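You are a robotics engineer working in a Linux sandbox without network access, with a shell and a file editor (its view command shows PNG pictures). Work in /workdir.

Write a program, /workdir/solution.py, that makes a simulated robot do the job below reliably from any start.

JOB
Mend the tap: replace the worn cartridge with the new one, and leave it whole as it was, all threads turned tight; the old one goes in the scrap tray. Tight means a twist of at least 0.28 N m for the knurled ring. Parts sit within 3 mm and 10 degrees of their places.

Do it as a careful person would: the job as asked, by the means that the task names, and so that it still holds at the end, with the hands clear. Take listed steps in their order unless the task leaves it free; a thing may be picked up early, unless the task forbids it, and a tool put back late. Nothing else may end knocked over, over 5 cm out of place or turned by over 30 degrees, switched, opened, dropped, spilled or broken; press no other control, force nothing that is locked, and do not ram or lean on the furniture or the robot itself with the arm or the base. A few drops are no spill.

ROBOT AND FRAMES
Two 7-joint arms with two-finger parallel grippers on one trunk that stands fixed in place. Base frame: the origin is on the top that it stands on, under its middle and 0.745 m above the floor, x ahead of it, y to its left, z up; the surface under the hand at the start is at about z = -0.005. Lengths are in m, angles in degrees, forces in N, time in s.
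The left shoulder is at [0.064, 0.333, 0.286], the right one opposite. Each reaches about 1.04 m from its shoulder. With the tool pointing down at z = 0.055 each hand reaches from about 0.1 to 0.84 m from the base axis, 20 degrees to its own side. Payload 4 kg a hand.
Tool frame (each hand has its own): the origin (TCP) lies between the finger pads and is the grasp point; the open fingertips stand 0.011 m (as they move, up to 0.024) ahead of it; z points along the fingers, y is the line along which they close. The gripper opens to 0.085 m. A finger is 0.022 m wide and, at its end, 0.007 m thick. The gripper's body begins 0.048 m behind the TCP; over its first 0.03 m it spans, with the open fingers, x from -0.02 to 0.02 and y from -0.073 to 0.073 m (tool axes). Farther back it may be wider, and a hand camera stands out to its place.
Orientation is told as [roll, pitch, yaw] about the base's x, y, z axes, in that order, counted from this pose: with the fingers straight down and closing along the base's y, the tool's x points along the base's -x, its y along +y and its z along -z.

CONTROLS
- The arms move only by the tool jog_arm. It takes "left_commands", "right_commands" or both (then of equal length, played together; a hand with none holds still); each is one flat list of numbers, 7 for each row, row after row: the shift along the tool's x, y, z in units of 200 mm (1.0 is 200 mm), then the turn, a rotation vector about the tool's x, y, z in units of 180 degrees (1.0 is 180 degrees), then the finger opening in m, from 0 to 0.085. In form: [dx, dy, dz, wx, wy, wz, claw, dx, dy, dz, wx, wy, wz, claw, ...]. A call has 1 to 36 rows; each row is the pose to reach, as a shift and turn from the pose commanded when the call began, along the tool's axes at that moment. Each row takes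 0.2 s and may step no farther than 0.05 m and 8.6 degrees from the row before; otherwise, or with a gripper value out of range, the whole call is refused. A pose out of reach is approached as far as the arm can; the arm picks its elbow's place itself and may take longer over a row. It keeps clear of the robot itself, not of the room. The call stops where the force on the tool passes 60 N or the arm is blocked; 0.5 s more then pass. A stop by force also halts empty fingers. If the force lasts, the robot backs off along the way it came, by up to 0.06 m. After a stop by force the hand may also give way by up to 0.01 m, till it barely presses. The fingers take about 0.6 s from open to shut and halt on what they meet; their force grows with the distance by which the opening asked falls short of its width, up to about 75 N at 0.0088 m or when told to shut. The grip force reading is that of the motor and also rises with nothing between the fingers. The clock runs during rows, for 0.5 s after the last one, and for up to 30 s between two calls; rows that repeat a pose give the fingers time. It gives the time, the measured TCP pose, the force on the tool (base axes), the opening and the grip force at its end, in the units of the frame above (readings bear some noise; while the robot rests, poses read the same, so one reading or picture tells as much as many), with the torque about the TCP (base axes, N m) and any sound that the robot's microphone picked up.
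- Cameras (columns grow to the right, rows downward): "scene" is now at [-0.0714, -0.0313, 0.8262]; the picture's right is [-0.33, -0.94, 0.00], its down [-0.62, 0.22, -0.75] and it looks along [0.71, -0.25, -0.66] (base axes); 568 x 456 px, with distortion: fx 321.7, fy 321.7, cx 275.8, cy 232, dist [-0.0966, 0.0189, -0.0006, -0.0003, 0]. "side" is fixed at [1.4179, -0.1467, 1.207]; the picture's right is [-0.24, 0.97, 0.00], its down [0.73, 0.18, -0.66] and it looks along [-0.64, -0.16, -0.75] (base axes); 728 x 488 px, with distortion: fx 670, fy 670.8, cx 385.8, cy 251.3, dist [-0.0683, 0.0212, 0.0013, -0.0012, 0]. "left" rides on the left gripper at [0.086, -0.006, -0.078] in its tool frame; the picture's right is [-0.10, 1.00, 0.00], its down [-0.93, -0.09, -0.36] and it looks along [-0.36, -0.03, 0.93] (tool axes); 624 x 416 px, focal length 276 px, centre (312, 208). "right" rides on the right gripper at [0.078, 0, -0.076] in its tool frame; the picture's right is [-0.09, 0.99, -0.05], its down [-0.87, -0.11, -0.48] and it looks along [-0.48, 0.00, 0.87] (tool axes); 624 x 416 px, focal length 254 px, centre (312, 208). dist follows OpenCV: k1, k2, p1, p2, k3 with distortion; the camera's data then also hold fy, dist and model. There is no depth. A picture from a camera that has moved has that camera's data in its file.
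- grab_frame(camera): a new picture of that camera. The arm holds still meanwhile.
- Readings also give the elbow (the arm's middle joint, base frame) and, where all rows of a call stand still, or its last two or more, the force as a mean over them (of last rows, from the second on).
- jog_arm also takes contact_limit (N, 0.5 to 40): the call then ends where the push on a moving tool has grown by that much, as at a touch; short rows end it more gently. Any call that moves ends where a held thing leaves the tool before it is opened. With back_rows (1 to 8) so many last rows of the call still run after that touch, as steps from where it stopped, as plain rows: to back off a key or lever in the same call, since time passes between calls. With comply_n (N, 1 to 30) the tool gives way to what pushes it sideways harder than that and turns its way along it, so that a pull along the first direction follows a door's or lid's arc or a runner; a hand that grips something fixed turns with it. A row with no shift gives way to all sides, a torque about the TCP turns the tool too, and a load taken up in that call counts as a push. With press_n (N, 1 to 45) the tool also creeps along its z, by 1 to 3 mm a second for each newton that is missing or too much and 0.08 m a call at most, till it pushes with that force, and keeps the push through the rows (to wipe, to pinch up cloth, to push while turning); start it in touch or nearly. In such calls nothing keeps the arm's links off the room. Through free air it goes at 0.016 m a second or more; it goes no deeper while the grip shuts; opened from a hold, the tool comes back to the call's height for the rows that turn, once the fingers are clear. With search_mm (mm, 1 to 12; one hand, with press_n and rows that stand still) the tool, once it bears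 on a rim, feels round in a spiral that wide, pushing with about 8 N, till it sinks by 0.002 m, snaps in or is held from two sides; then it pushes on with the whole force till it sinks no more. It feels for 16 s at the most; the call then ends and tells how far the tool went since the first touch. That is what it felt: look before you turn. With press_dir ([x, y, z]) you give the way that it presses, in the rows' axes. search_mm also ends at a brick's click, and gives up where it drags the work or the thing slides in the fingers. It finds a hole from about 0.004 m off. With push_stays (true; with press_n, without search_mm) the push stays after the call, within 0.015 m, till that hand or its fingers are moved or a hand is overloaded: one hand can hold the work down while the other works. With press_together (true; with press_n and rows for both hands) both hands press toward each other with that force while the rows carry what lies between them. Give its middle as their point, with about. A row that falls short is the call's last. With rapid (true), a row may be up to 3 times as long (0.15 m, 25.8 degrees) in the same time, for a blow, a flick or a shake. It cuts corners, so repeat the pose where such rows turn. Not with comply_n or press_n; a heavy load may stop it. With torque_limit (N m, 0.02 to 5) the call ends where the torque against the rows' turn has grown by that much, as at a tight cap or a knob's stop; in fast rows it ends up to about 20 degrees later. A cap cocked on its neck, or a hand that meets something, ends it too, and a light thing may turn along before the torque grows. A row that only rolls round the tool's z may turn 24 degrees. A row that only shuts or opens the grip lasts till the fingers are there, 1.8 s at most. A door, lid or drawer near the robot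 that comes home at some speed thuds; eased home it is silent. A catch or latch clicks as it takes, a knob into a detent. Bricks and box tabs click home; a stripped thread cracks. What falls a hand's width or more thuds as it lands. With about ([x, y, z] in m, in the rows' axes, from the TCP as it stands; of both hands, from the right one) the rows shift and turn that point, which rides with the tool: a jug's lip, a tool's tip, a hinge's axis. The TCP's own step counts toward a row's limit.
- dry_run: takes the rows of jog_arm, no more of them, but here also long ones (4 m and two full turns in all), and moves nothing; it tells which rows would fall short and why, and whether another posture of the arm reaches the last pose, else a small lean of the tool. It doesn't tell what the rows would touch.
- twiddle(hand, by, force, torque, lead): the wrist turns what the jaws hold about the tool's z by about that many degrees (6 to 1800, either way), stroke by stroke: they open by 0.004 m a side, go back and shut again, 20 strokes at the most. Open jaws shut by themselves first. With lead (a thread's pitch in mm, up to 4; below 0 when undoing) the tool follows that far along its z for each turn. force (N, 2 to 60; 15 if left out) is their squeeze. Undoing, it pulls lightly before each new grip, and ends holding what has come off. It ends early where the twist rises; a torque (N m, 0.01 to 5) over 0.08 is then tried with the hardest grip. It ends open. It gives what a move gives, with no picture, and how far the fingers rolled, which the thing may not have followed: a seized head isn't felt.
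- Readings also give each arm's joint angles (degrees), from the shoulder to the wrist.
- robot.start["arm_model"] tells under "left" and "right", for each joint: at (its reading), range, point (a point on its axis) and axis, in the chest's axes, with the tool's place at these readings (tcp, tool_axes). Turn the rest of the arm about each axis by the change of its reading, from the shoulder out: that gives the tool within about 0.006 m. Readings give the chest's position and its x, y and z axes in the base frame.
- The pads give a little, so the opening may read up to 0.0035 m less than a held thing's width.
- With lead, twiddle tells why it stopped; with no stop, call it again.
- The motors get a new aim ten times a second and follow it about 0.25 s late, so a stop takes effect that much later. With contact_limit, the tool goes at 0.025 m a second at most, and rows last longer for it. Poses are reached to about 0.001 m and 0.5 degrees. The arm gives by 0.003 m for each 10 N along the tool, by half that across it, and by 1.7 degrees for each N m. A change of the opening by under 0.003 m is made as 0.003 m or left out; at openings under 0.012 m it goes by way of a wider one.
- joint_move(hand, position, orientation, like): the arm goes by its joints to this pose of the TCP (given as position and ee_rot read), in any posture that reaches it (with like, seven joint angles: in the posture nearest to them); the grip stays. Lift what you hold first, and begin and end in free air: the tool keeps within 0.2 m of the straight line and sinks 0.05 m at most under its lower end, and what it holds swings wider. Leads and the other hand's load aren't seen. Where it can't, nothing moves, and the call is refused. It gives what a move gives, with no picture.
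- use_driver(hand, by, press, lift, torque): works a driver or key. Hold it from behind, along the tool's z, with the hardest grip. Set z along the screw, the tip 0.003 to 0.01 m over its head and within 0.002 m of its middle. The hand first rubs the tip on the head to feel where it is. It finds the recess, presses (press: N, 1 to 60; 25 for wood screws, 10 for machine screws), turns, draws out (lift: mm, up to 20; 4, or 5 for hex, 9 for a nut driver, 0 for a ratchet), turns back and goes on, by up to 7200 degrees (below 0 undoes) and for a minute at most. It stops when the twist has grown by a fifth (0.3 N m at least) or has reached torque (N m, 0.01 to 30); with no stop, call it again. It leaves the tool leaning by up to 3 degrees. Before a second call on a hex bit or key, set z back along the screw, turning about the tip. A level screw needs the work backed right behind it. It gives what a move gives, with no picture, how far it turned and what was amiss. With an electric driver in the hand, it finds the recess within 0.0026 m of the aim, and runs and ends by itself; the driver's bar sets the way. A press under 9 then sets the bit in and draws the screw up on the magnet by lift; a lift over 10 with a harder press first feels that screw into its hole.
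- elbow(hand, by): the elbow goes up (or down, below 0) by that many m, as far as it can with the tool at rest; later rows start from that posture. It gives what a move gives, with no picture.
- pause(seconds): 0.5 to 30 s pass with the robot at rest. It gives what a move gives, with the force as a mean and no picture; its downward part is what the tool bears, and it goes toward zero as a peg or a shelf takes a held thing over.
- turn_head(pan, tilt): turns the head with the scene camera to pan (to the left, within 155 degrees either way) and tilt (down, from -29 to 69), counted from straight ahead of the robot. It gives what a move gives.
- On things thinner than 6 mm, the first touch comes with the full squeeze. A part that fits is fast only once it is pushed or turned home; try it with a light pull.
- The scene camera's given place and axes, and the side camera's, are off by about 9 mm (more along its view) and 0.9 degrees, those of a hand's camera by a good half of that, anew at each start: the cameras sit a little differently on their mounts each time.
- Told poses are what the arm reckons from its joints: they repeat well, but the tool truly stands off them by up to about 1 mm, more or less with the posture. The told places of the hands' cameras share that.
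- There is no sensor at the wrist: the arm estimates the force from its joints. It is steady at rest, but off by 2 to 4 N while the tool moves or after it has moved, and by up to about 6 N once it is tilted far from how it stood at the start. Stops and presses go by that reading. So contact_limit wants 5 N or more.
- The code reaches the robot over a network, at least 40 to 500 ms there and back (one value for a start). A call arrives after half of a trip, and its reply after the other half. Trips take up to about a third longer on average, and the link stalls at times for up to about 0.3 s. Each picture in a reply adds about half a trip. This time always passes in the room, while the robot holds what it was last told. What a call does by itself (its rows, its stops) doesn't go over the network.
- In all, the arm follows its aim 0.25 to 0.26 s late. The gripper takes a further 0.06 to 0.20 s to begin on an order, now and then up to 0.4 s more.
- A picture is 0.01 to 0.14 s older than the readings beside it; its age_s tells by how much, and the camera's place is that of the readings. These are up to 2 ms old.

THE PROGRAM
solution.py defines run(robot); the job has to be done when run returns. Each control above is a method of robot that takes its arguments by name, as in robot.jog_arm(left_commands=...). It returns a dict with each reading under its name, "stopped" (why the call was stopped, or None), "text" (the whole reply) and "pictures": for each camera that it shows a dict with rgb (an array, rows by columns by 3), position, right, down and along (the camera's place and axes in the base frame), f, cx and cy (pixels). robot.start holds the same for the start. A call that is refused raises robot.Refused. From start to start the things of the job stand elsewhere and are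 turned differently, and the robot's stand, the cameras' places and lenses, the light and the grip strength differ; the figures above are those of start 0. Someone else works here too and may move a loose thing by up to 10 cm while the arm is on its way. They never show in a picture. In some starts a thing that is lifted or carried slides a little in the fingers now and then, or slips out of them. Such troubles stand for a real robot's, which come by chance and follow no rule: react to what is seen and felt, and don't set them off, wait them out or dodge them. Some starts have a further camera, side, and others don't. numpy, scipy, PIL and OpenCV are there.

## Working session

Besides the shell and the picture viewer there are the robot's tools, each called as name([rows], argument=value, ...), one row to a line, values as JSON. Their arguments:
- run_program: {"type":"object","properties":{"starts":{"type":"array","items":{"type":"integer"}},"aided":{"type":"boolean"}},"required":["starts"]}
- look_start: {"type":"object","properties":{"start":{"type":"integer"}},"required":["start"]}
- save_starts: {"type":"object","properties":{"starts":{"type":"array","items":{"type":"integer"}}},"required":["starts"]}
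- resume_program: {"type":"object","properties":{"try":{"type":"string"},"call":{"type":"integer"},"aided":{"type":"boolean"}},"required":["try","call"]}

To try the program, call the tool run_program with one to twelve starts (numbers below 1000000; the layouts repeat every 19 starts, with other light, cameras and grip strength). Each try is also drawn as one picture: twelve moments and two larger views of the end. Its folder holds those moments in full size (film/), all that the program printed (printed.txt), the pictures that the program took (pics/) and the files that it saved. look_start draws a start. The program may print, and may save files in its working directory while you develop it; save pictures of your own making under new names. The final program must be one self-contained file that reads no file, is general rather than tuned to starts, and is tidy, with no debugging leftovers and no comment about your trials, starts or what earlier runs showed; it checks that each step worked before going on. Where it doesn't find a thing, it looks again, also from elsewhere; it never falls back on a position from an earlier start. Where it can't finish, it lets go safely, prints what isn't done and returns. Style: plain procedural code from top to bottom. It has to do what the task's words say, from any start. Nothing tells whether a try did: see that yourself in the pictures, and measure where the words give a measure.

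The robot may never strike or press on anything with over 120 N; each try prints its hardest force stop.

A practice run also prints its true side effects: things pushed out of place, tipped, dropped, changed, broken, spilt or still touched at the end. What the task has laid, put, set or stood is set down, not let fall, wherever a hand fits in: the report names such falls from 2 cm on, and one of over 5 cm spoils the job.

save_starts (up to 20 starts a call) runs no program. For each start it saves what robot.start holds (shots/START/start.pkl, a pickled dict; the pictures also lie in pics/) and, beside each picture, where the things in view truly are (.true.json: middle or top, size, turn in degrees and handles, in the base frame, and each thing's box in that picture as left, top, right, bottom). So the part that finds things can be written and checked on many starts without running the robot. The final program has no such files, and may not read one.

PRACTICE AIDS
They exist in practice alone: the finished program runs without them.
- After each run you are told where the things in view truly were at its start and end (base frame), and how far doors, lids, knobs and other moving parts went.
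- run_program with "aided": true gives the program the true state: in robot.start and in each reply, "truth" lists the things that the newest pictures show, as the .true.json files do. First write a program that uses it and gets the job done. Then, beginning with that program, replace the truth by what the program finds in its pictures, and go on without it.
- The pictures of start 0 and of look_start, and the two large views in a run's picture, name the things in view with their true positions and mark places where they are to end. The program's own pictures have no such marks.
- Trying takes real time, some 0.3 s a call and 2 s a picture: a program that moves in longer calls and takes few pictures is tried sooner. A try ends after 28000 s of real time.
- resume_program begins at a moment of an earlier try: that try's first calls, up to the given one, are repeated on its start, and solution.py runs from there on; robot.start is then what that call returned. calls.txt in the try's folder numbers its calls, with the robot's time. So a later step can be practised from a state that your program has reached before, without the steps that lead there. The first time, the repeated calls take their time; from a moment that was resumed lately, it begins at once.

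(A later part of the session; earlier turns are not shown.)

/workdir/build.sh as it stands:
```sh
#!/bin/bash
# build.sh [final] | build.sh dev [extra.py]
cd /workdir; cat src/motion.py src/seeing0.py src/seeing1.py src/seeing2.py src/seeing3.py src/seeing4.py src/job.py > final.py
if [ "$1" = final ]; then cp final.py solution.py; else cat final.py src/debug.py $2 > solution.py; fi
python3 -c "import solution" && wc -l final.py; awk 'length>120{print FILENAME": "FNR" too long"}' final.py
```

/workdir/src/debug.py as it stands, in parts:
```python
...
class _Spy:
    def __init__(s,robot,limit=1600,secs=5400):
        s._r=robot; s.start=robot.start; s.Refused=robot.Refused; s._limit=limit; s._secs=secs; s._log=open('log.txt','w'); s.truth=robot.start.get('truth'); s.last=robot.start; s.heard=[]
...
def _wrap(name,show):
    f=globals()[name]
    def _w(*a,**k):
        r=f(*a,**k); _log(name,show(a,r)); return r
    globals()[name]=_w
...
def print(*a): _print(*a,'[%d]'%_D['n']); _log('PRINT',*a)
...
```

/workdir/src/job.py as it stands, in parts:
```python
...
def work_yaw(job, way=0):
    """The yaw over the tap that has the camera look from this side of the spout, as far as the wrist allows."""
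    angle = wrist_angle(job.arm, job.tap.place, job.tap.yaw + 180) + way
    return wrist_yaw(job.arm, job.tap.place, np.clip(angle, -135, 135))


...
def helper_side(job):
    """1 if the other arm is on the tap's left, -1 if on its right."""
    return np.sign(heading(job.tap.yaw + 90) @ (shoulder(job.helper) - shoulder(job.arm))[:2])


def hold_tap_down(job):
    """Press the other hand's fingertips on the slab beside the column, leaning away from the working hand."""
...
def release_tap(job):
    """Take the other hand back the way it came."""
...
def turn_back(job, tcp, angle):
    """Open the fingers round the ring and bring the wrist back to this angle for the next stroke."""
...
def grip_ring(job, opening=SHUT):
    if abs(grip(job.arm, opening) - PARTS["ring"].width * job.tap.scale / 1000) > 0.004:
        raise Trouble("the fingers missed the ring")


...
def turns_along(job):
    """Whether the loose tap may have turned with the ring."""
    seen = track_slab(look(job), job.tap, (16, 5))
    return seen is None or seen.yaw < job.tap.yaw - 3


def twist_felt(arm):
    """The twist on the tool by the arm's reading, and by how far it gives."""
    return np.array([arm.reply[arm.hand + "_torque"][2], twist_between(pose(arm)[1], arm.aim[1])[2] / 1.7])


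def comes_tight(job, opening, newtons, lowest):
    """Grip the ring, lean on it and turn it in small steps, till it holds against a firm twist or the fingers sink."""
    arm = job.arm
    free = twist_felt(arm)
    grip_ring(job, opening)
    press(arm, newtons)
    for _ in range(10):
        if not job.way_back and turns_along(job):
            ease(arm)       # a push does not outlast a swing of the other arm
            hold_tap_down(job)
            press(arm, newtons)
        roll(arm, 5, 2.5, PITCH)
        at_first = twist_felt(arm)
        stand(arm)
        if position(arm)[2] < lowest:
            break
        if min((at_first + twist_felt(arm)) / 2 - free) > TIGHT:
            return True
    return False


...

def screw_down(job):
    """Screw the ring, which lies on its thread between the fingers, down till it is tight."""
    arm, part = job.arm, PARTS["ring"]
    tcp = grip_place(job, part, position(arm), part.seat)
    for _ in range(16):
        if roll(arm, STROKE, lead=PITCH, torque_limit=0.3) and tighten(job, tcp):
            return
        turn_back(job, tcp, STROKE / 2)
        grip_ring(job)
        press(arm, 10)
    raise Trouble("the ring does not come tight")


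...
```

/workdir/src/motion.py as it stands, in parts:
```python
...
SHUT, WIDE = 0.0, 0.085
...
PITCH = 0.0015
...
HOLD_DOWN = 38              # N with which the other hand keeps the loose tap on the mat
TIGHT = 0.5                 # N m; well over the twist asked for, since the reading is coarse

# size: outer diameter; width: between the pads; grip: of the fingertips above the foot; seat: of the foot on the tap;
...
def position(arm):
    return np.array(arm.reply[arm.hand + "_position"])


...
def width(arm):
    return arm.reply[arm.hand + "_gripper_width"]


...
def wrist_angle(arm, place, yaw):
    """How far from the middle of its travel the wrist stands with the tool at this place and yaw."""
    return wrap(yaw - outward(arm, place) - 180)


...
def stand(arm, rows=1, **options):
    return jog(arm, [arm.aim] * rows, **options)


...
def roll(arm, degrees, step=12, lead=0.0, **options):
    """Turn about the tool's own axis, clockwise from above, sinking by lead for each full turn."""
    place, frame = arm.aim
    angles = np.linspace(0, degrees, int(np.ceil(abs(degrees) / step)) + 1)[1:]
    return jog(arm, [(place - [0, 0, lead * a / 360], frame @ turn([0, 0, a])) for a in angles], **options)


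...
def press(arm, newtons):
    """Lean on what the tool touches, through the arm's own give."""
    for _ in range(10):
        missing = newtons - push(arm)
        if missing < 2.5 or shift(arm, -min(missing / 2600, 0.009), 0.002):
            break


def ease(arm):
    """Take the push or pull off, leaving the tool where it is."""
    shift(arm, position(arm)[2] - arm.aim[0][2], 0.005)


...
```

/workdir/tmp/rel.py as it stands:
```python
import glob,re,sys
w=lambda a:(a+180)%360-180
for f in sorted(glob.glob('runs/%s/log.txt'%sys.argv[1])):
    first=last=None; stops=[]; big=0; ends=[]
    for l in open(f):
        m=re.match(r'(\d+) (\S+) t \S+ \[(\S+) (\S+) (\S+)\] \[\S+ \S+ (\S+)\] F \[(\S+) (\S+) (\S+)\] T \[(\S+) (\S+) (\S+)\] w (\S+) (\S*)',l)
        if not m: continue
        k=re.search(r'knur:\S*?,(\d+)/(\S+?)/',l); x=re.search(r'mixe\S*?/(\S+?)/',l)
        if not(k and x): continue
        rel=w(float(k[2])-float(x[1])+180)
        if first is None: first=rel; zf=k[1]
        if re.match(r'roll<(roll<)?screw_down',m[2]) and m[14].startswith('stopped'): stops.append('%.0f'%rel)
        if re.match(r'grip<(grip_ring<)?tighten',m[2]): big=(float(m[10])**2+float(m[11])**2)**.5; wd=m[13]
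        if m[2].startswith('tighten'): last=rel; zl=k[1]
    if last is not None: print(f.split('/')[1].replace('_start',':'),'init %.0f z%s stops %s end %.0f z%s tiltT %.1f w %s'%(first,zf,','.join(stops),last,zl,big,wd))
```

```bash
cd /workdir && python3 - <<'E'
p='src/job.py'; s=open(p).read()
old=s[s.index('def comes_tight('):s.index('def screw_down(job):')]
new='''def twist_ring(job, opening, newtons, lowest):
    """Lean on the ring and turn it in small steps, till it is tight or the fingers sink; tells the greatest twist."""
    arm = job.arm
    free, greatest = twist_felt(arm), 0
    grip_ring(job, opening)
    press(arm, newtons)
    for _ in range(10):
        if not job.way_back and turns_along(job):
            ease(arm)       # a push does not outlast a swing of the other arm
            hold_tap_down(job)
            press(arm, newtons)
        roll(arm, 5, 2.5, PITCH)
        at_first = twist_felt(arm)
        stand(arm)
        if position(arm)[2] < lowest:
            break
        greatest = max(greatest, min((at_first + twist_felt(arm)) / 2 - free))
        if greatest > TIGHT:
            break
    return greatest


def tighten(job, tcp):
    """Try to tighten the ring between the fingers, and tell whether it came tight.

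    A hard grip makes the readings shake, so the fingers squeeze harder and lean less only once they have slid.
    """
    arm = job.arm
    roomy = wrist_angle(arm, tcp, work_yaw(job, -90 * helper_side(job)))        # leaves room for the other hand
    lowest = tcp[2] - 0.0025        # any lower, the fingertips would rub on the column
    slid = False
    for opening, newtons in ((width(arm) - 0.0035, 18), (width(arm) - 0.0055, 10), (SHUT, 0)):
        turn_back(job, tcp, roomy + 20)
        twist = twist_ring(job, opening, newtons, lowest)
        slid = slid or position(arm)[2] < lowest
        ease(arm)
        release_tap(job)
        if twist > TIGHT or not slid:
            return twist > TIGHT
    return twist > TIGHT_ENOUGH


'''
s=s.replace(old,new); open(p,'w').write(s)
p='src/motion.py'; s=open(p).read()
l='TIGHT = 0.5                 # N m; well over the twist asked for, since the reading is coarse\n'
assert l in s
s=s.replace(l,l+'TIGHT_ENOUGH = 0.38         # N m; will do where even the hardest grip slips on the ring\n'); open(p,'w').write(s)
E
cat > tmp/upto.py <<'E'
STEPS=STEPS[:8]
_Spy.__init__.__defaults__=(1600,1900)
_wrap('twist_ring',lambda a,r:'o%.1f n%d twist %.2f low %.1f g%.0f'%(1000*a[1],a[2],r,1000*(position(a[0].arm)[2]-a[3]),a[0].arm.reply[a[0].arm.hand+'_finger_force']))
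_wrap('twist_felt',lambda a,r:r.round(2)); _wrap('tighten',lambda a,r:bool(r)); _wrap('rock_out',lambda a,r:bool(r))
E
./build.sh dev tmp/upto.py
```

```text
2037 final.py
```

run_program(starts=[291,265,283,267,306,307,308,309,311,312], aided=true)

```text
start 291: the program ran to its end; ended at 829 s after 471 calls; force stops 0; side effects: the hand isn't clear of mixer cartridge; picture: runs/081_start291/film.png
truly, at the start (base frame, m): new cartridge middle [0.664, -0.264, 0.041], turned 91.0 degrees; chrome dome middle [0.414, -0.356, 0.132], turned 45.0 degrees; tap lever middle [0.438, -0.379, 0.16], turned 45.0 degrees; scrap tray top [0.589, -0.134, 0.008], turned 139.0 degrees; mixer tap middle [0.439, -0.381, 0.063], turned 45.0 degrees; tap repair board middle [0.453, -0.366, 0.0], turned 44.0 degrees; tap leaflet middle [0.258, -0.067, 0.125], turned 62.0 degrees
truly, at the end (base frame, m): new cartridge middle [0.408, -0.353, 0.122], turned 51.0 degrees; knurled ring middle [0.407, -0.352, 0.125], turned 152.0 degrees; chrome dome middle [0.347, -0.545, 0.014], turned 142.0 degrees; tap lever middle [0.557, -0.256, 0.018], turned 45.0 degrees; worn cartridge middle [0.59, -0.133, 0.045], turned -163.0 degrees; scrap tray top [0.589, -0.135, 0.008], turned 139.0 degrees; mixer tap middle [0.434, -0.375, 0.063], turned 49.0 degrees; tap repair board middle [0.455, -0.367, 0.0], turned 44.0 degrees; tap leaflet middle [0.258, -0.067, 0.125], turned 62.0 degrees; scrap tray middle [0.589, -0.135, 0.015], turned 139.0 degrees
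The tap is mended, and the worn cartridge is in the tray. [471]

start 265: the program ran to its end; ended at 680 s after 366 calls; force stops 0; side effects: the hand isn't clear of mixer cartridge; picture: runs/081_start265/film.png
truly, at the start (base frame, m): new cartridge middle [0.375, 0.466, 0.038], turned -108.0 degrees; chrome dome middle [0.412, 0.294, 0.121], turned 148.0 degrees; tap lever middle [0.428, 0.319, 0.147], turned 148.0 degrees; scrap tray top [0.246, 0.51, 0.008], turned 30.0 degrees; tap leaflet middle [0.312, 0.065, 0.139], turned 139.0 degrees; mixer tap middle [0.429, 0.321, 0.058], turned 148.0 degrees; scrap tray middle [0.246, 0.51, 0.016], turned 30.0 degrees; tap repair board middle [0.454, 0.332, 0.001], turned 137.0 degrees
truly, at the end (base frame, m): new cartridge middle [0.41, 0.285, 0.112], turned 146.0 degrees; knurled ring middle [0.409, 0.283, 0.115], turned -136.0 degrees; chrome dome middle [0.569, 0.103, 0.013], turned 4.0 degrees; tap lever middle [0.568, 0.226, 0.017], turned 149.0 degrees; worn cartridge middle [0.244, 0.507, 0.042], turned 65.0 degrees; scrap tray top [0.247, 0.511, 0.008], turned 30.0 degrees; mixer tap middle [0.428, 0.311, 0.058], turned 146.0 degrees; tap repair board middle [0.455, 0.333, 0.001], turned 137.0 degrees; tap leaflet middle [0.312, 0.065, 0.139], turned 139.0 degrees; scrap tray middle [0.247, 0.511, 0.016], turned 30.0 degrees
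The tap is mended, and the worn cartridge is in the tray. [366]

start 283: the program ran to its end; ended at 1731 s after 742 calls; force stops 0; side effects: none; picture: runs/081_start283/film.png
truly, at the start (base frame, m): new cartridge middle [0.706, 0.061, 0.038], turned -125.0 degrees; chrome dome middle [0.55, -0.093, 0.126], turned 68.0 degrees; tap lever middle [0.579, -0.104, 0.153], turned 68.0 degrees; scrap tray top [0.614, 0.124, 0.007], turned 87.0 degrees; tap leaflet middle [0.255, -0.064, 0.124], turned 67.0 degrees; scrap tray middle [0.614, 0.124, 0.014], turned 87.0 degrees
truly, at the end (base frame, m): new cartridge middle [0.552, -0.094, 0.116], turned 68.0 degrees; knurled ring middle [0.539, -0.375, 0.012], turned 161.0 degrees; chrome dome middle [0.452, -0.332, 0.013], turned -178.0 degrees; tap lever middle [0.564, -0.288, 0.017], turned 68.0 degrees; worn cartridge middle [0.617, 0.125, 0.042], turned -141.0 degrees; scrap tray top [0.615, 0.123, 0.007], turned 87.0 degrees; tap repair board middle [0.582, -0.13, 0.0], turned 78.0 degrees; mixer tap middle [0.582, -0.106, 0.059], turned 68.0 degrees
Trying to take the lever off: the lever slipped. [79]
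Trying to take the lever off: the fingers missed the lever. [152]
Trying to get clear: the lever does not stand where it was put. [163]
Trying to take the lever off: the fingers missed the lever. [267]
Trying to take the lever off: the lever is not to be found. [341]
Trying to screw the ring tight: the ring slipped. [704]
CRASH 1494, in pick_up
    move(arm, back, yaw, lean, contact_limit=15)
    ~~~~^^^^^^^^^^^^^^^^^^^^^^^^^^^^^^^^^^^^^^^^
  File "solution.py", line 393, in move
    if jog(arm, leg, **options):
       ~~~^^^^^^^^^^^^^^^^^^^^^
  File "solution.py", line 323, in jog
    reply = ask(arm, "jog_arm", **options)
  File "solution.py", line 235, in ask
    arm.reply = getattr(arm.robot, control)(**arguments)
                ~~~~~~~~~~~~~~~~~~~~~~~~~~~^^^^^^^^^^^^^
  File "solution.py", line 2048, in g
    if _D['n']-_D.get('n0',0)>s._limit or time.time()-_T0>s._secs: raise SystemExit('budget')
                                                                   ^^^^^^^^^^^^^^^^^^^^^^^^^^
SystemExit: budget
 [742]

start 267: the program ran to its end; ended at 787 s after 419 calls; force stops 0; side effects: the hand isn't clear of mixer cartridge; picture: runs/081_start267/film.png
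truly, at the start (base frame, m): new cartridge middle [0.773, -0.265, 0.033], turned -171.0 degrees; chrome dome middle [0.601, -0.33, 0.12], turned 44.0 degrees; tap lever middle [0.623, -0.353, 0.146], turned 44.0 degrees; scrap tray top [0.715, -0.166, 0.002], turned -43.0 degrees; tap leaflet middle [0.366, -0.099, 0.13], turned 39.0 degrees; mixer tap middle [0.625, -0.354, 0.054], turned 44.0 degrees
truly, at the end (base frame, m): new cartridge middle [0.603, -0.332, 0.11], turned 44.0 degrees; knurled ring middle [0.602, -0.331, 0.114], turned -134.0 degrees; chrome dome middle [0.608, -0.559, 0.008], turned 158.0 degrees; tap lever middle [0.507, -0.48, 0.012], turned 44.0 degrees; worn cartridge middle [0.716, -0.165, 0.037], turned -166.0 degrees; scrap tray top [0.716, -0.166, 0.002], turned -43.0 degrees; mixer tap middle [0.626, -0.355, 0.054], turned 44.0 degrees; tap repair board middle [0.62, -0.369, -0.005], turned 56.0 degrees; scrap tray middle [0.716, -0.166, 0.009], turned -43.0 degrees; tap leaflet middle [0.366, -0.099, 0.13], turned 39.0 degrees
The tap is mended, and the worn cartridge is in the tray. [419]

start 306: the program ran to its end; ended at 718 s after 444 calls; force stops 0; side effects: the hand isn't clear of mixer cartridge; picture: runs/081_start306/film.png
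truly, at the start (base frame, m): new cartridge middle [0.576, 0.22, 0.039], turned 103.0 degrees; chrome dome middle [0.423, -0.022, 0.123], turned 100.0 degrees; tap lever middle [0.453, -0.017, 0.148], turned 100.0 degrees; scrap tray top [0.356, 0.231, 0.009], turned 79.0 degrees; scrap tray middle [0.356, 0.231, 0.016], turned 79.0 degrees; mixer tap middle [0.456, -0.016, 0.059], turned 100.0 degrees; tap leaflet middle [0.154, 0.057, 0.121], turned 91.0 degrees; tap repair board middle [0.455, -0.016, 0.002], turned 90.0 degrees
truly, at the end (base frame, m): new cartridge middle [0.419, -0.022, 0.113], turned 100.0 degrees; knurled ring middle [0.418, -0.023, 0.117], turned -128.0 degrees; chrome dome middle [0.345, -0.192, 0.015], turned -61.0 degrees; tap lever middle [0.489, 0.15, 0.019], turned 101.0 degrees; worn cartridge middle [0.357, 0.229, 0.043], turned -8.0 degrees; scrap tray top [0.357, 0.231, 0.009], turned 79.0 degrees; mixer tap middle [0.45, -0.017, 0.059], turned 100.0 degrees; tap repair board middle [0.457, -0.017, 0.002], turned 90.0 degrees; tap leaflet middle [0.154, 0.057, 0.121], turned 91.0 degrees; scrap tray middle [0.357, 0.231, 0.016], turned 79.0 degrees
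The tap is mended, and the worn cartridge is in the tray. [444]

start 307: the program ran to its end; ended at 823 s after 490 calls; force stops 0; side effects: the hand isn't clear of mixer cartridge; picture: runs/081_start307/film.png
truly, at the start (base frame, m): new cartridge middle [0.658, -0.179, 0.038], turned 135.0 degrees; chrome dome middle [0.405, -0.3, 0.125], turned 41.0 degrees; tap lever middle [0.425, -0.324, 0.151], turned 41.0 degrees; scrap tray top [0.556, -0.153, 0.007], turned 35.0 degrees; tap leaflet middle [0.303, -0.08, 0.128], turned 34.0 degrees; scrap tray middle [0.556, -0.153, 0.014], turned 35.0 degrees; mixer tap middle [0.427, -0.326, 0.059], turned 41.0 degrees; tap repair board middle [0.415, -0.35, 0.0], turned 37.0 degrees
truly, at the end (base frame, m): new cartridge middle [0.406, -0.303, 0.115], turned 40.0 degrees; knurled ring middle [0.405, -0.302, 0.118], turned 157.0 degrees; chrome dome middle [0.622, -0.311, 0.013], turned 179.0 degrees; tap lever middle [0.354, -0.501, 0.017], turned 41.0 degrees; worn cartridge middle [0.556, -0.151, 0.042], turned -169.0 degrees; scrap tray top [0.556, -0.154, 0.007], turned 35.0 degrees; mixer tap middle [0.427, -0.327, 0.059], turned 41.0 degrees; tap repair board middle [0.416, -0.351, 0.0], turned 37.0 degrees; tap leaflet middle [0.303, -0.08, 0.128], turned 34.0 degrees; scrap tray middle [0.556, -0.154, 0.014], turned 35.0 degrees
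The tap is mended, and the worn cartridge is in the tray. [490]

start 308: the program ran to its end; ended at 614 s after 325 calls; force stops 0; side effects: the hand isn't clear of mixer cartridge; picture: runs/081_start308/film.png
truly, at the start (base frame, m): new cartridge middle [0.748, -0.273, 0.037], turned 46.0 degrees; chrome dome middle [0.561, -0.305, 0.122], turned 45.0 degrees; tap lever middle [0.583, -0.327, 0.148], turned 45.0 degrees; scrap tray top [0.748, -0.139, 0.007], turned 62.0 degrees; tap leaflet middle [0.348, -0.044, 0.138], turned 61.0 degrees; mixer tap middle [0.584, -0.329, 0.057], turned 45.0 degrees; tap repair board middle [0.565, -0.347, -0.001], turned 48.0 degrees
truly, at the end (base frame, m): new cartridge middle [0.563, -0.306, 0.112], turned 44.0 degrees; knurled ring middle [0.562, -0.305, 0.116], turned 146.0 degrees; chrome dome middle [0.614, -0.13, 0.012], turned -159.0 degrees; tap lever middle [0.454, -0.439, 0.016], turned 45.0 degrees; worn cartridge middle [0.75, -0.137, 0.041], turned -165.0 degrees; scrap tray top [0.748, -0.139, 0.007], turned 62.0 degrees; mixer tap middle [0.585, -0.329, 0.057], turned 45.0 degrees; tap repair board middle [0.565, -0.347, -0.001], turned 48.0 degrees; scrap tray middle [0.748, -0.139, 0.014], turned 62.0 degrees; tap leaflet middle [0.348, -0.044, 0.138], turned 61.0 degrees
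The tap is mended, and the worn cartridge is in the tray. [325]

start 309: the program ran to its end; ended at 747 s after 354 calls; force stops 0; side effects: the hand isn't clear of mixer cartridge; picture: runs/081_start309/film.png
truly, at the start (base frame, m): new cartridge middle [0.603, 0.009, 0.032], turned 114.0 degrees; chrome dome middle [0.506, -0.113, 0.121], turned 78.0 degrees; tap lever middle [0.537, -0.12, 0.147], turned 78.0 degrees; scrap tray top [0.515, 0.108, 0.0], turned -75.0 degrees; tap leaflet middle [0.232, 0.046, 0.127], turned 68.0 degrees; scrap tray middle [0.515, 0.108, 0.007], turned -75.0 degrees; mixer tap middle [0.54, -0.121, 0.054], turned 78.0 degrees
truly, at the end (base frame, m): new cartridge middle [0.508, -0.116, 0.11], turned 72.0 degrees; knurled ring middle [0.507, -0.115, 0.114], turned -101.0 degrees; chrome dome middle [0.493, -0.382, 0.007], turned 173.0 degrees; tap lever middle [0.504, -0.291, 0.011], turned 78.0 degrees; worn cartridge middle [0.515, 0.11, 0.036], turned -134.0 degrees; scrap tray top [0.516, 0.108, 0.0], turned -75.0 degrees; mixer tap middle [0.54, -0.126, 0.054], turned 72.0 degrees; tap repair board middle [0.548, -0.139, -0.007], turned 76.0 degrees; scrap tray middle [0.516, 0.108, 0.007], turned -75.0 degrees; tap leaflet middle [0.232, 0.046, 0.127], turned 68.0 degrees
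The tap is mended, and the worn cartridge is in the tray. [354]

start 311: the program ran to its end; ended at 628 s after 367 calls; force stops 0; side effects: the hand isn't clear of mixer cartridge; picture: runs/081_start311/film.png
truly, at the start (base frame, m): new cartridge middle [0.417, 0.47, 0.041], turned 71.0 degrees; chrome dome middle [0.405, 0.245, 0.125], turned 123.0 degrees; tap lever middle [0.43, 0.261, 0.15], turned 123.0 degrees; scrap tray top [0.223, 0.402, 0.01], turned -120.0 degrees; tap leaflet middle [0.264, 0.022, 0.128], turned 130.0 degrees; mixer tap middle [0.432, 0.263, 0.061], turned 123.0 degrees; tap repair board middle [0.463, 0.262, 0.003], turned 132.0 degrees; scrap tray middle [0.223, 0.402, 0.017], turned -120.0 degrees
truly, at the end (base frame, m): new cartridge middle [0.405, 0.245, 0.115], turned 123.0 degrees; knurled ring middle [0.404, 0.244, 0.119], turned -111.0 degrees; chrome dome middle [0.622, 0.219, 0.016], turned -9.0 degrees; tap lever middle [0.522, 0.121, 0.02], turned 123.0 degrees; worn cartridge middle [0.207, 0.394, 0.044], turned 23.0 degrees; scrap tray top [0.223, 0.402, 0.01], turned -120.0 degrees; mixer tap middle [0.432, 0.262, 0.061], turned 123.0 degrees; tap repair board middle [0.464, 0.262, 0.003], turned 132.0 degrees; tap leaflet middle [0.264, 0.022, 0.128], turned 130.0 degrees; scrap tray middle [0.223, 0.402, 0.017], turned -120.0 degrees
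The tap is mended, and the worn cartridge is in the tray. [367]

start 312: the program ran to its end; ended at 680 s after 416 calls; force stops 0; side effects: the hand isn't clear of mixer cartridge; picture: runs/081_start312/film.png
truly, at the start (base frame, m): new cartridge middle [0.68, 0.117, 0.042], turned 131.0 degrees; chrome dome middle [0.446, -0.078, 0.13], turned 80.0 degrees; tap lever middle [0.478, -0.083, 0.156], turned 80.0 degrees; scrap tray top [0.538, 0.115, 0.01], turned -120.0 degrees; mixer tap middle [0.48, -0.083, 0.063], turned 80.0 degrees; tap leaflet middle [0.193, 0.039, 0.131], turned 83.0 degrees; tap repair board middle [0.508, -0.079, 0.003], turned 79.0 degrees
truly, at the end (base frame, m): new cartridge middle [0.449, -0.078, 0.12], turned 80.0 degrees; knurled ring middle [0.447, -0.077, 0.123], turned 118.0 degrees; chrome dome middle [0.577, -0.255, 0.017], turned -172.0 degrees; tap lever middle [0.446, -0.253, 0.021], turned 81.0 degrees; worn cartridge middle [0.536, 0.116, 0.046], turned -137.0 degrees; scrap tray top [0.538, 0.115, 0.01], turned -120.0 degrees; mixer tap middle [0.481, -0.083, 0.063], turned 80.0 degrees; tap repair board middle [0.509, -0.079, 0.003], turned 79.0 degrees; scrap tray middle [0.538, 0.115, 0.017], turned -120.0 degrees; tap leaflet middle [0.193, 0.039, 0.131], turned 83.0 degrees
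The tap is mended, and the worn cartridge is in the tray. [416]
```

```bash
cd /workdir && for d in runs/081*; do echo "$(basename $d | cut -c10-) $(grep -E '^## (twist_ring|tighten|rock_out)' $d/log.txt | sed -e 's/## //; s/twist_ring //; s/rock_out/rk/; s/tighten/=>/' | tr '\n' ';') holds $(grep -c 'swing<hold_tap_down<twist_ring' $d/log.txt) $(grep '^## sound' $d/log.txt | tail -1)"; done; python3 tmp/rel.py '081*'; grep -h -i -o "crack[a-z]*" runs/081*/log.txt | sort | uniq -c; ./build.sh final && cp solution.py old/solution_082.py && python3 -m pyflakes solution.py 2>&1 | head -5; grep -n -i -E "truth|open\(|pickle|imwrite|\.save\(|debug" solution.py
```

```text
265 rk True;o35.8 n18 twist 0.55 low 3.3 g34;=> True; holds 0 ## sound off -0.1
267 rk True;o35.7 n18 twist 0.00 low -0.7 g18;o33.7 n10 twist 0.29 low -0.3 g28;o0.0 n0 twist 0.52 low 2.2 g32;=> True; holds 0 ## sound off 0.3
283 rk True;rk True; holds 0 ## sound off -0.1
291 rk True;rk True;rk True;o37.6 n18 twist 0.00 low 2.0 g43;=> False;o38.8 n18 twist 0.56 low 2.2 g26;=> True; holds 0 ## sound off 0.1
306 rk True;o34.9 n18 twist 0.12 low 0.3 g18;=> False;o34.4 n18 twist 0.26 low -0.7 g20;o32.4 n10 twist 0.55 low 0.8 g19;=> True; holds 0 ## sound off 0.0
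307 rk True;rk True;o37.0 n18 twist 0.00 low -0.8 g21;o35.0 n10 twist 0.03 low 1.6 g44;o0.0 n0 twist 0.09 low 2.3 g84;=> False;o35.3 n18 twist 0.47 low -0.2 g52;o33.3 n10 twist 0.53 low 1.8 g53;=> True; holds 0 ## sound off 0.1
308 o34.9 n18 twist 0.18 low -0.1 g28;o32.9 n10 twist 0.59 low 1.8 g42;=> True; holds 0 ## sound off -0.1
309 rk True;o37.8 n18 twist 0.58 low 1.7 g33;=> True; holds 0 ## sound off 0.0
311 o35.3 n18 twist 0.00 low -1.1 g22;o33.3 n10 twist 0.45 low -0.3 g31;o0.0 n0 twist 0.77 low 3.4 g72;=> True; holds 0 ## sound off -0.3
312 rk True;o36.1 n18 twist 0.17 low 0.1 g28;=> False;o37.3 n18 twist 0.00 low -0.5 g21;o35.3 n10 twist 0.56 low 1.9 g38;=> True; holds 0 ## sound off 0.3
2037 final.py
python3.13: No module named pyflakes
```

```bash
cd /workdir && cmp solution.py old/solution_082.py && wc -l solution.py && python3 -m py_compile solution.py && echo ok
```

```text
2037 solution.py
ok
```

run_program(starts=[313,314,315,316,317,318,319,320,321,322,323,324], aided=false)

```text
start 313: the program ran to its end; ended at 846 s after 505 calls; force stops 0; side effects: none; picture: runs/082_start313/film.png
truly, at the start (base frame, m): new cartridge middle [0.621, -0.219, 0.035], turned 168.0 degrees; chrome dome middle [0.423, -0.25, 0.124], turned 41.0 degrees; tap lever middle [0.444, -0.274, 0.15], turned 41.0 degrees; scrap tray top [0.539, -0.024, 0.003], turned -149.0 degrees; scrap tray middle [0.539, -0.024, 0.01], turned -149.0 degrees; tap leaflet middle [0.205, -0.072, 0.124], turned 62.0 degrees; mixer tap middle [0.446, -0.276, 0.056], turned 41.0 degrees
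truly, at the end (base frame, m): new cartridge middle [0.422, -0.251, 0.113], turned 42.0 degrees; chrome dome middle [0.421, -0.25, 0.124], turned 42.0 degrees; tap lever middle [0.443, -0.274, 0.15], turned 42.0 degrees; worn cartridge middle [0.54, -0.023, 0.039], turned -162.0 degrees; scrap tray top [0.54, -0.024, 0.003], turned -149.0 degrees; scrap tray middle [0.54, -0.024, 0.01], turned -149.0 degrees; mixer tap middle [0.445, -0.276, 0.056], turned 42.0 degrees; tap leaflet middle [0.205, -0.072, 0.124], turned 62.0 degrees; tap repair board middle [0.46, -0.292, -0.004], turned 52.0 degrees
The tap is mended, and the worn cartridge is in the tray.

start 314: the program ran to its end; ended at 911 s after 540 calls; force stops 0; side effects: none; picture: runs/082_start314/film.png
truly, at the start (base frame, m): new cartridge middle [0.713, 0.048, 0.035], turned -65.0 degrees; chrome dome middle [0.497, -0.096, 0.121], turned 70.0 degrees; tap lever middle [0.526, -0.106, 0.147], turned 70.0 degrees; scrap tray top [0.597, 0.095, 0.004], turned -83.0 degrees; tap leaflet middle [0.231, -0.022, 0.117], turned 79.0 degrees; scrap tray middle [0.597, 0.095, 0.011], turned -83.0 degrees; mixer tap middle [0.529, -0.107, 0.056], turned 70.0 degrees; tap repair board middle [0.553, -0.134, -0.003], turned 76.0 degrees
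truly, at the end (base frame, m): new cartridge middle [0.5, -0.097, 0.111], turned 70.0 degrees; chrome dome middle [0.498, -0.096, 0.121], turned 70.0 degrees; tap lever middle [0.528, -0.106, 0.147], turned 71.0 degrees; worn cartridge middle [0.598, 0.096, 0.039], turned -146.0 degrees; scrap tray top [0.598, 0.094, 0.004], turned -83.0 degrees; scrap tray middle [0.598, 0.094, 0.011], turned -83.0 degrees; mixer tap middle [0.53, -0.108, 0.056], turned 70.0 degrees; tap repair board middle [0.554, -0.135, -0.003], turned 76.0 degrees; tap leaflet middle [0.231, -0.022, 0.117], turned 79.0 degrees
The tap is mended, and the worn cartridge is in the tray.

start 315: the program ran to its end; ended at 978 s after 550 calls; force stops 0; side effects: none; picture: runs/082_start315/film.png
truly, at the start (base frame, m): new cartridge middle [0.626, -0.351, 0.037], turned 28.0 degrees; chrome dome middle [0.353, -0.412, 0.129], turned 46.0 degrees; tap lever middle [0.377, -0.435, 0.157], turned 46.0 degrees; scrap tray top [0.515, -0.238, 0.004], turned 47.0 degrees; mixer tap middle [0.379, -0.437, 0.059], turned 46.0 degrees; tap leaflet middle [0.283, -0.109, 0.129], turned 42.0 degrees; tap repair board middle [0.395, -0.47, -0.003], turned 37.0 degrees
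truly, at the end (base frame, m): new cartridge middle [0.353, -0.414, 0.119], turned 43.0 degrees; chrome dome middle [0.352, -0.413, 0.129], turned -18.0 degrees; tap lever middle [0.374, -0.438, 0.157], turned 41.0 degrees; worn cartridge middle [0.516, -0.238, 0.041], turned -171.0 degrees; scrap tray top [0.517, -0.239, 0.004], turned 47.0 degrees; scrap tray middle [0.517, -0.239, 0.011], turned 47.0 degrees; tap leaflet middle [0.283, -0.109, 0.129], turned 42.0 degrees; mixer tap middle [0.376, -0.44, 0.059], turned 41.0 degrees; tap repair board middle [0.397, -0.472, -0.003], turned 37.0 degrees
Trying to put the dome on: the dome slipped.
The tap is mended, and the worn cartridge is in the tray.

start 316: the program ran to its end; ended at 715 s after 407 calls; force stops 0; side effects: none; picture: runs/082_start316/film.png
truly, at the start (base frame, m): new cartridge middle [0.62, 0.225, 0.043], turned 19.0 degrees; chrome dome middle [0.542, 0.034, 0.134], turned 94.0 degrees; tap lever middle [0.575, 0.037, 0.162], turned 94.0 degrees; scrap tray top [0.484, 0.226, 0.01], turned -172.0 degrees; scrap tray middle [0.484, 0.226, 0.017], turned -172.0 degrees; tap leaflet middle [0.246, 0.025, 0.136], turned 97.0 degrees; mixer tap middle [0.577, 0.037, 0.065], turned 94.0 degrees
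truly, at the end (base frame, m): new cartridge middle [0.544, 0.034, 0.124], turned 94.0 degrees; chrome dome middle [0.542, 0.034, 0.134], turned 95.0 degrees; tap lever middle [0.575, 0.036, 0.162], turned 94.0 degrees; worn cartridge middle [0.485, 0.225, 0.047], turned -14.0 degrees; scrap tray top [0.485, 0.226, 0.01], turned -172.0 degrees; scrap tray middle [0.485, 0.226, 0.017], turned -172.0 degrees; tap leaflet middle [0.246, 0.025, 0.136], turned 97.0 degrees; mixer tap middle [0.578, 0.036, 0.065], turned 94.0 degrees; tap repair board middle [0.587, 0.037, 0.003], turned 94.0 degrees
The tap is mended, and the worn cartridge is in the tray.

start 317: the program ran to its end; ended at 818 s after 464 calls; force stops 0; side effects: none; picture: runs/082_start317/film.png
truly, at the start (base frame, m): new cartridge middle [0.574, -0.083, 0.039], turned -48.0 degrees; chrome dome middle [0.45, -0.254, 0.122], turned 57.0 degrees; tap lever middle [0.475, -0.27, 0.147], turned 57.0 degrees; scrap tray top [0.71, -0.075, 0.01], turned -13.0 degrees; mixer tap middle [0.477, -0.271, 0.059], turned 57.0 degrees; scrap tray middle [0.71, -0.075, 0.017], turned -13.0 degrees; tap leaflet middle [0.252, -0.028, 0.124], turned 66.0 degrees; tap repair board middle [0.497, -0.278, 0.003], turned 53.0 degrees
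truly, at the end (base frame, m): new cartridge middle [0.451, -0.256, 0.112], turned 57.0 degrees; chrome dome middle [0.45, -0.255, 0.122], turned 57.0 degrees; tap lever middle [0.475, -0.271, 0.147], turned 57.0 degrees; worn cartridge middle [0.711, -0.073, 0.043], turned -159.0 degrees; scrap tray top [0.711, -0.076, 0.01], turned -13.0 degrees; scrap tray middle [0.711, -0.076, 0.017], turned -13.0 degrees; mixer tap middle [0.477, -0.273, 0.059], turned 57.0 degrees; tap repair board middle [0.499, -0.279, 0.003], turned 53.0 degrees; tap leaflet middle [0.252, -0.028, 0.124], turned 66.0 degrees
The tap is mended, and the worn cartridge is in the tray.

start 318: the program ran to its end; ended at 1173 s after 679 calls; force stops 0; side effects: none; picture: runs/082_start318/film.png
truly, at the start (base frame, m): new cartridge middle [0.609, 0.098, 0.035], turned 101.0 degrees; chrome dome middle [0.496, -0.105, 0.118], turned 70.0 degrees; tap lever middle [0.524, -0.116, 0.143], turned 70.0 degrees; scrap tray top [0.506, 0.114, 0.006], turned -41.0 degrees; scrap tray middle [0.506, 0.114, 0.012], turned -41.0 degrees; mixer tap middle [0.527, -0.117, 0.055], turned 70.0 degrees; tap leaflet middle [0.224, -0.014, 0.129], turned 74.0 degrees; tap repair board middle [0.53, -0.143, -0.001], turned 77.0 degrees
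truly, at the end (base frame, m): new cartridge middle [0.499, -0.106, 0.109], turned 69.0 degrees; chrome dome middle [0.497, -0.106, 0.118], turned 23.0 degrees; tap lever middle [0.526, -0.116, 0.143], turned 70.0 degrees; worn cartridge middle [0.507, 0.115, 0.039], turned -140.0 degrees; scrap tray top [0.507, 0.114, 0.006], turned -41.0 degrees; scrap tray middle [0.507, 0.114, 0.012], turned -41.0 degrees; mixer tap middle [0.528, -0.117, 0.055], turned 70.0 degrees; tap leaflet middle [0.224, -0.014, 0.129], turned 74.0 degrees; tap repair board middle [0.532, -0.143, -0.001], turned 77.0 degrees
Trying to take the dome off: the dome slipped.
The tap is mended, and the worn cartridge is in the tray.

start 319: the program ran to its end; ended at 879 s after 525 calls; force stops 0; side effects: none; picture: runs/082_start319/film.png
truly, at the start (base frame, m): new cartridge middle [0.676, -0.037, 0.038], turned -154.0 degrees; chrome dome middle [0.457, -0.248, 0.122], turned 63.0 degrees; tap lever middle [0.484, -0.262, 0.147], turned 63.0 degrees; scrap tray top [0.583, -0.004, 0.009], turned 168.0 degrees; tap leaflet middle [0.286, 0.033, 0.124], turned 51.0 degrees; mixer tap middle [0.486, -0.263, 0.058], turned 63.0 degrees
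truly, at the end (base frame, m): new cartridge middle [0.459, -0.249, 0.112], turned 61.0 degrees; chrome dome middle [0.458, -0.248, 0.122], turned 63.0 degrees; tap lever middle [0.485, -0.262, 0.147], turned 62.0 degrees; worn cartridge middle [0.585, -0.002, 0.042], turned -147.0 degrees; scrap tray top [0.583, -0.005, 0.009], turned 168.0 degrees; scrap tray middle [0.583, -0.005, 0.015], turned 168.0 degrees; tap leaflet middle [0.286, 0.033, 0.124], turned 51.0 degrees; mixer tap middle [0.487, -0.263, 0.058], turned 63.0 degrees; tap repair board middle [0.493, -0.256, 0.001], turned 51.0 degrees
The tap is mended, and the worn cartridge is in the tray.

start 320: the program ran to its end; ended at 837 s after 479 calls; force stops 0; side effects: none; picture: runs/082_start320/film.png
truly, at the start (base frame, m): new cartridge middle [0.343, 0.23, 0.038], turned 81.0 degrees; chrome dome middle [0.437, 0.253, 0.129], turned 117.0 degrees; tap lever middle [0.466, 0.268, 0.157], turned 117.0 degrees; scrap tray top [0.336, 0.45, 0.005], turned 19.0 degrees; tap leaflet middle [0.212, 0.058, 0.131], turned 115.0 degrees; mixer tap middle [0.469, 0.269, 0.06], turned 117.0 degrees; tap repair board middle [0.477, 0.255, -0.002], turned 126.0 degrees; scrap tray middle [0.336, 0.45, 0.012], turned 19.0 degrees
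truly, at the end (base frame, m): new cartridge middle [0.438, 0.254, 0.119], turned 117.0 degrees; chrome dome middle [0.437, 0.253, 0.129], turned 116.0 degrees; tap lever middle [0.466, 0.269, 0.158], turned 117.0 degrees; worn cartridge middle [0.337, 0.45, 0.042], turned 21.0 degrees; scrap tray top [0.336, 0.45, 0.005], turned 19.0 degrees; scrap tray middle [0.336, 0.45, 0.012], turned 19.0 degrees; mixer tap middle [0.469, 0.269, 0.06], turned 117.0 degrees; tap repair board middle [0.478, 0.255, -0.002], turned 126.0 degrees
The tap is mended, and the worn cartridge is in the tray.

start 321: the program ran to its end; ended at 1162 s after 616 calls; force stops 0; side effects: none; picture: runs/082_start321/film.png
truly, at the start (base frame, m): new cartridge middle [0.706, 0.061, 0.038], turned -125.0 degrees; chrome dome middle [0.55, -0.093, 0.126], turned 68.0 degrees; tap lever middle [0.579, -0.104, 0.153], turned 68.0 degrees; scrap tray top [0.614, 0.124, 0.007], turned 87.0 degrees; tap leaflet middle [0.255, -0.064, 0.124], turned 67.0 degrees; mixer tap middle [0.581, -0.105, 0.059], turned 68.0 degrees; tap repair board middle [0.581, -0.129, 0.0], turned 78.0 degrees
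truly, at the end (base frame, m): new cartridge middle [0.554, -0.094, 0.116], turned 68.0 degrees; chrome dome middle [0.553, -0.094, 0.126], turned 67.0 degrees; tap lever middle [0.582, -0.106, 0.153], turned 68.0 degrees; worn cartridge middle [0.615, 0.124, 0.042], turned -140.0 degrees; scrap tray top [0.616, 0.123, 0.007], turned 87.0 degrees; scrap tray middle [0.616, 0.123, 0.014], turned 87.0 degrees; mixer tap middle [0.585, -0.107, 0.059], turned 68.0 degrees; tap repair board middle [0.584, -0.13, 0.0], turned 78.0 degrees; tap leaflet middle [0.255, -0.064, 0.124], turned 67.0 degrees
Trying to take the lever off: the lever slipped.
The tap is mended, and the worn cartridge is in the tray.

start 322: the program ran to its end; ended at 883 s after 469 calls; force stops 0; side effects: none; picture: runs/082_start322/film.png
truly, at the start (base frame, m): new cartridge middle [0.375, 0.466, 0.038], turned -108.0 degrees; chrome dome middle [0.412, 0.294, 0.121], turned 148.0 degrees; tap lever middle [0.428, 0.319, 0.147], turned 148.0 degrees; scrap tray top [0.246, 0.51, 0.008], turned 30.0 degrees; tap leaflet middle [0.312, 0.065, 0.139], turned 139.0 degrees; mixer tap middle [0.429, 0.321, 0.058], turned 148.0 degrees; tap repair board middle [0.454, 0.332, 0.001], turned 137.0 degrees; scrap tray middle [0.246, 0.51, 0.016], turned 30.0 degrees
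truly, at the end (base frame, m): new cartridge middle [0.414, 0.298, 0.112], turned 146.0 degrees; chrome dome middle [0.413, 0.296, 0.121], turned 147.0 degrees; tap lever middle [0.43, 0.322, 0.147], turned 147.0 degrees; worn cartridge middle [0.245, 0.508, 0.042], turned 66.0 degrees; scrap tray top [0.247, 0.511, 0.008], turned 30.0 degrees; scrap tray middle [0.247, 0.511, 0.016], turned 30.0 degrees; mixer tap middle [0.431, 0.324, 0.058], turned 147.0 degrees; tap repair board middle [0.455, 0.333, 0.001], turned 137.0 degrees
The tap is mended, and the worn cartridge is in the tray.

start 323: the program ran to its end; ended at 991 s after 569 calls; force stops 0; side effects: none; picture: runs/082_start323/film.png
truly, at the start (base frame, m): new cartridge middle [0.829, -0.392, 0.038], turned -100.0 degrees; chrome dome middle [0.607, -0.399, 0.127], turned 46.0 degrees; tap lever middle [0.63, -0.421, 0.154], turned 46.0 degrees; scrap tray top [0.767, -0.267, 0.006], turned 38.0 degrees; tap leaflet middle [0.436, -0.155, 0.131], turned 56.0 degrees
truly, at the end (base frame, m): new cartridge middle [0.604, -0.4, 0.117], turned 47.0 degrees; chrome dome middle [0.603, -0.399, 0.127], turned 47.0 degrees; tap lever middle [0.627, -0.421, 0.154], turned 47.0 degrees; worn cartridge middle [0.769, -0.266, 0.042], turned -175.0 degrees; scrap tray top [0.767, -0.268, 0.006], turned 38.0 degrees; scrap tray middle [0.767, -0.268, 0.013], turned 38.0 degrees; mixer tap middle [0.629, -0.423, 0.06], turned 47.0 degrees; tap repair board middle [0.635, -0.44, -0.001], turned 51.0 degrees; tap leaflet middle [0.435, -0.153, 0.131], turned 57.0 degrees
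The tap is mended, and the worn cartridge is in the tray.

start 324: the program ran to its end; ended at 817 s after 496 calls; force stops 0; side effects: none; picture: runs/082_start324/film.png
truly, at the start (base frame, m): new cartridge middle [0.773, -0.265, 0.033], turned -171.0 degrees; chrome dome middle [0.601, -0.33, 0.12], turned 44.0 degrees; tap lever middle [0.623, -0.353, 0.146], turned 44.0 degrees; scrap tray top [0.715, -0.166, 0.002], turned -43.0 degrees; tap leaflet middle [0.366, -0.099, 0.13], turned 39.0 degrees
truly, at the end (base frame, m): new cartridge middle [0.605, -0.332, 0.11], turned 45.0 degrees; chrome dome middle [0.604, -0.331, 0.12], turned 43.0 degrees; tap lever middle [0.626, -0.354, 0.146], turned 44.0 degrees; worn cartridge middle [0.717, -0.165, 0.037], turned -165.0 degrees; scrap tray top [0.717, -0.168, 0.002], turned -44.0 degrees; scrap tray middle [0.717, -0.168, 0.009], turned -44.0 degrees; mixer tap middle [0.628, -0.356, 0.054], turned 44.0 degrees; tap repair board middle [0.621, -0.37, -0.005], turned 56.0 degrees; tap leaflet middle [0.366, -0.099, 0.13], turned 39.0 degrees
The tap is mended, and the worn cartridge is in the tray.
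```

```bash
cd /workdir && ls runs/082_start313 runs/082_start313/film && python3 -c "
from PIL import Image
im=Image.open('runs/082_start313/film.png'); print(im.size)
" && grep -nEi "truth|open\(|imwrite|\.save\(|pickle|debug|start [0-9]|trial|earlier run|TODO" solution.py | head -20; grep -n "print(" solution.py; tail -5 runs/082_start313/calls.txt | cut -c1-250
```

```text
runs/082_start313:
calls.txt
film
film.png
pics
printed.txt
solution.py

runs/082_start313/film:
00_0s.png
01_42s.png
02_71s.png
03_107s.png
04_150s.png
05_212s.png
06_269s.png
07_375s.png
08_519s.png
09_679s.png
10_754s.png
11_846s.png
(1280, 1000)
2019:            print(f"Trying to {title}: {trouble}.")
2023:            print(f"Trying to get clear: {trouble}.")
2035:            print("Not done: " + "; ".join(title for title, *_ in STEPS[done:]) + ".")
2037:    print("The tap is mended, and the worn cartridge is in the tray.")
501 842.2 s grab_frame
502 844.9 s jog_arm
503 845.0 s grab_frame
504 846.0 s jog_arm
505 846.1 s grab_frame
```

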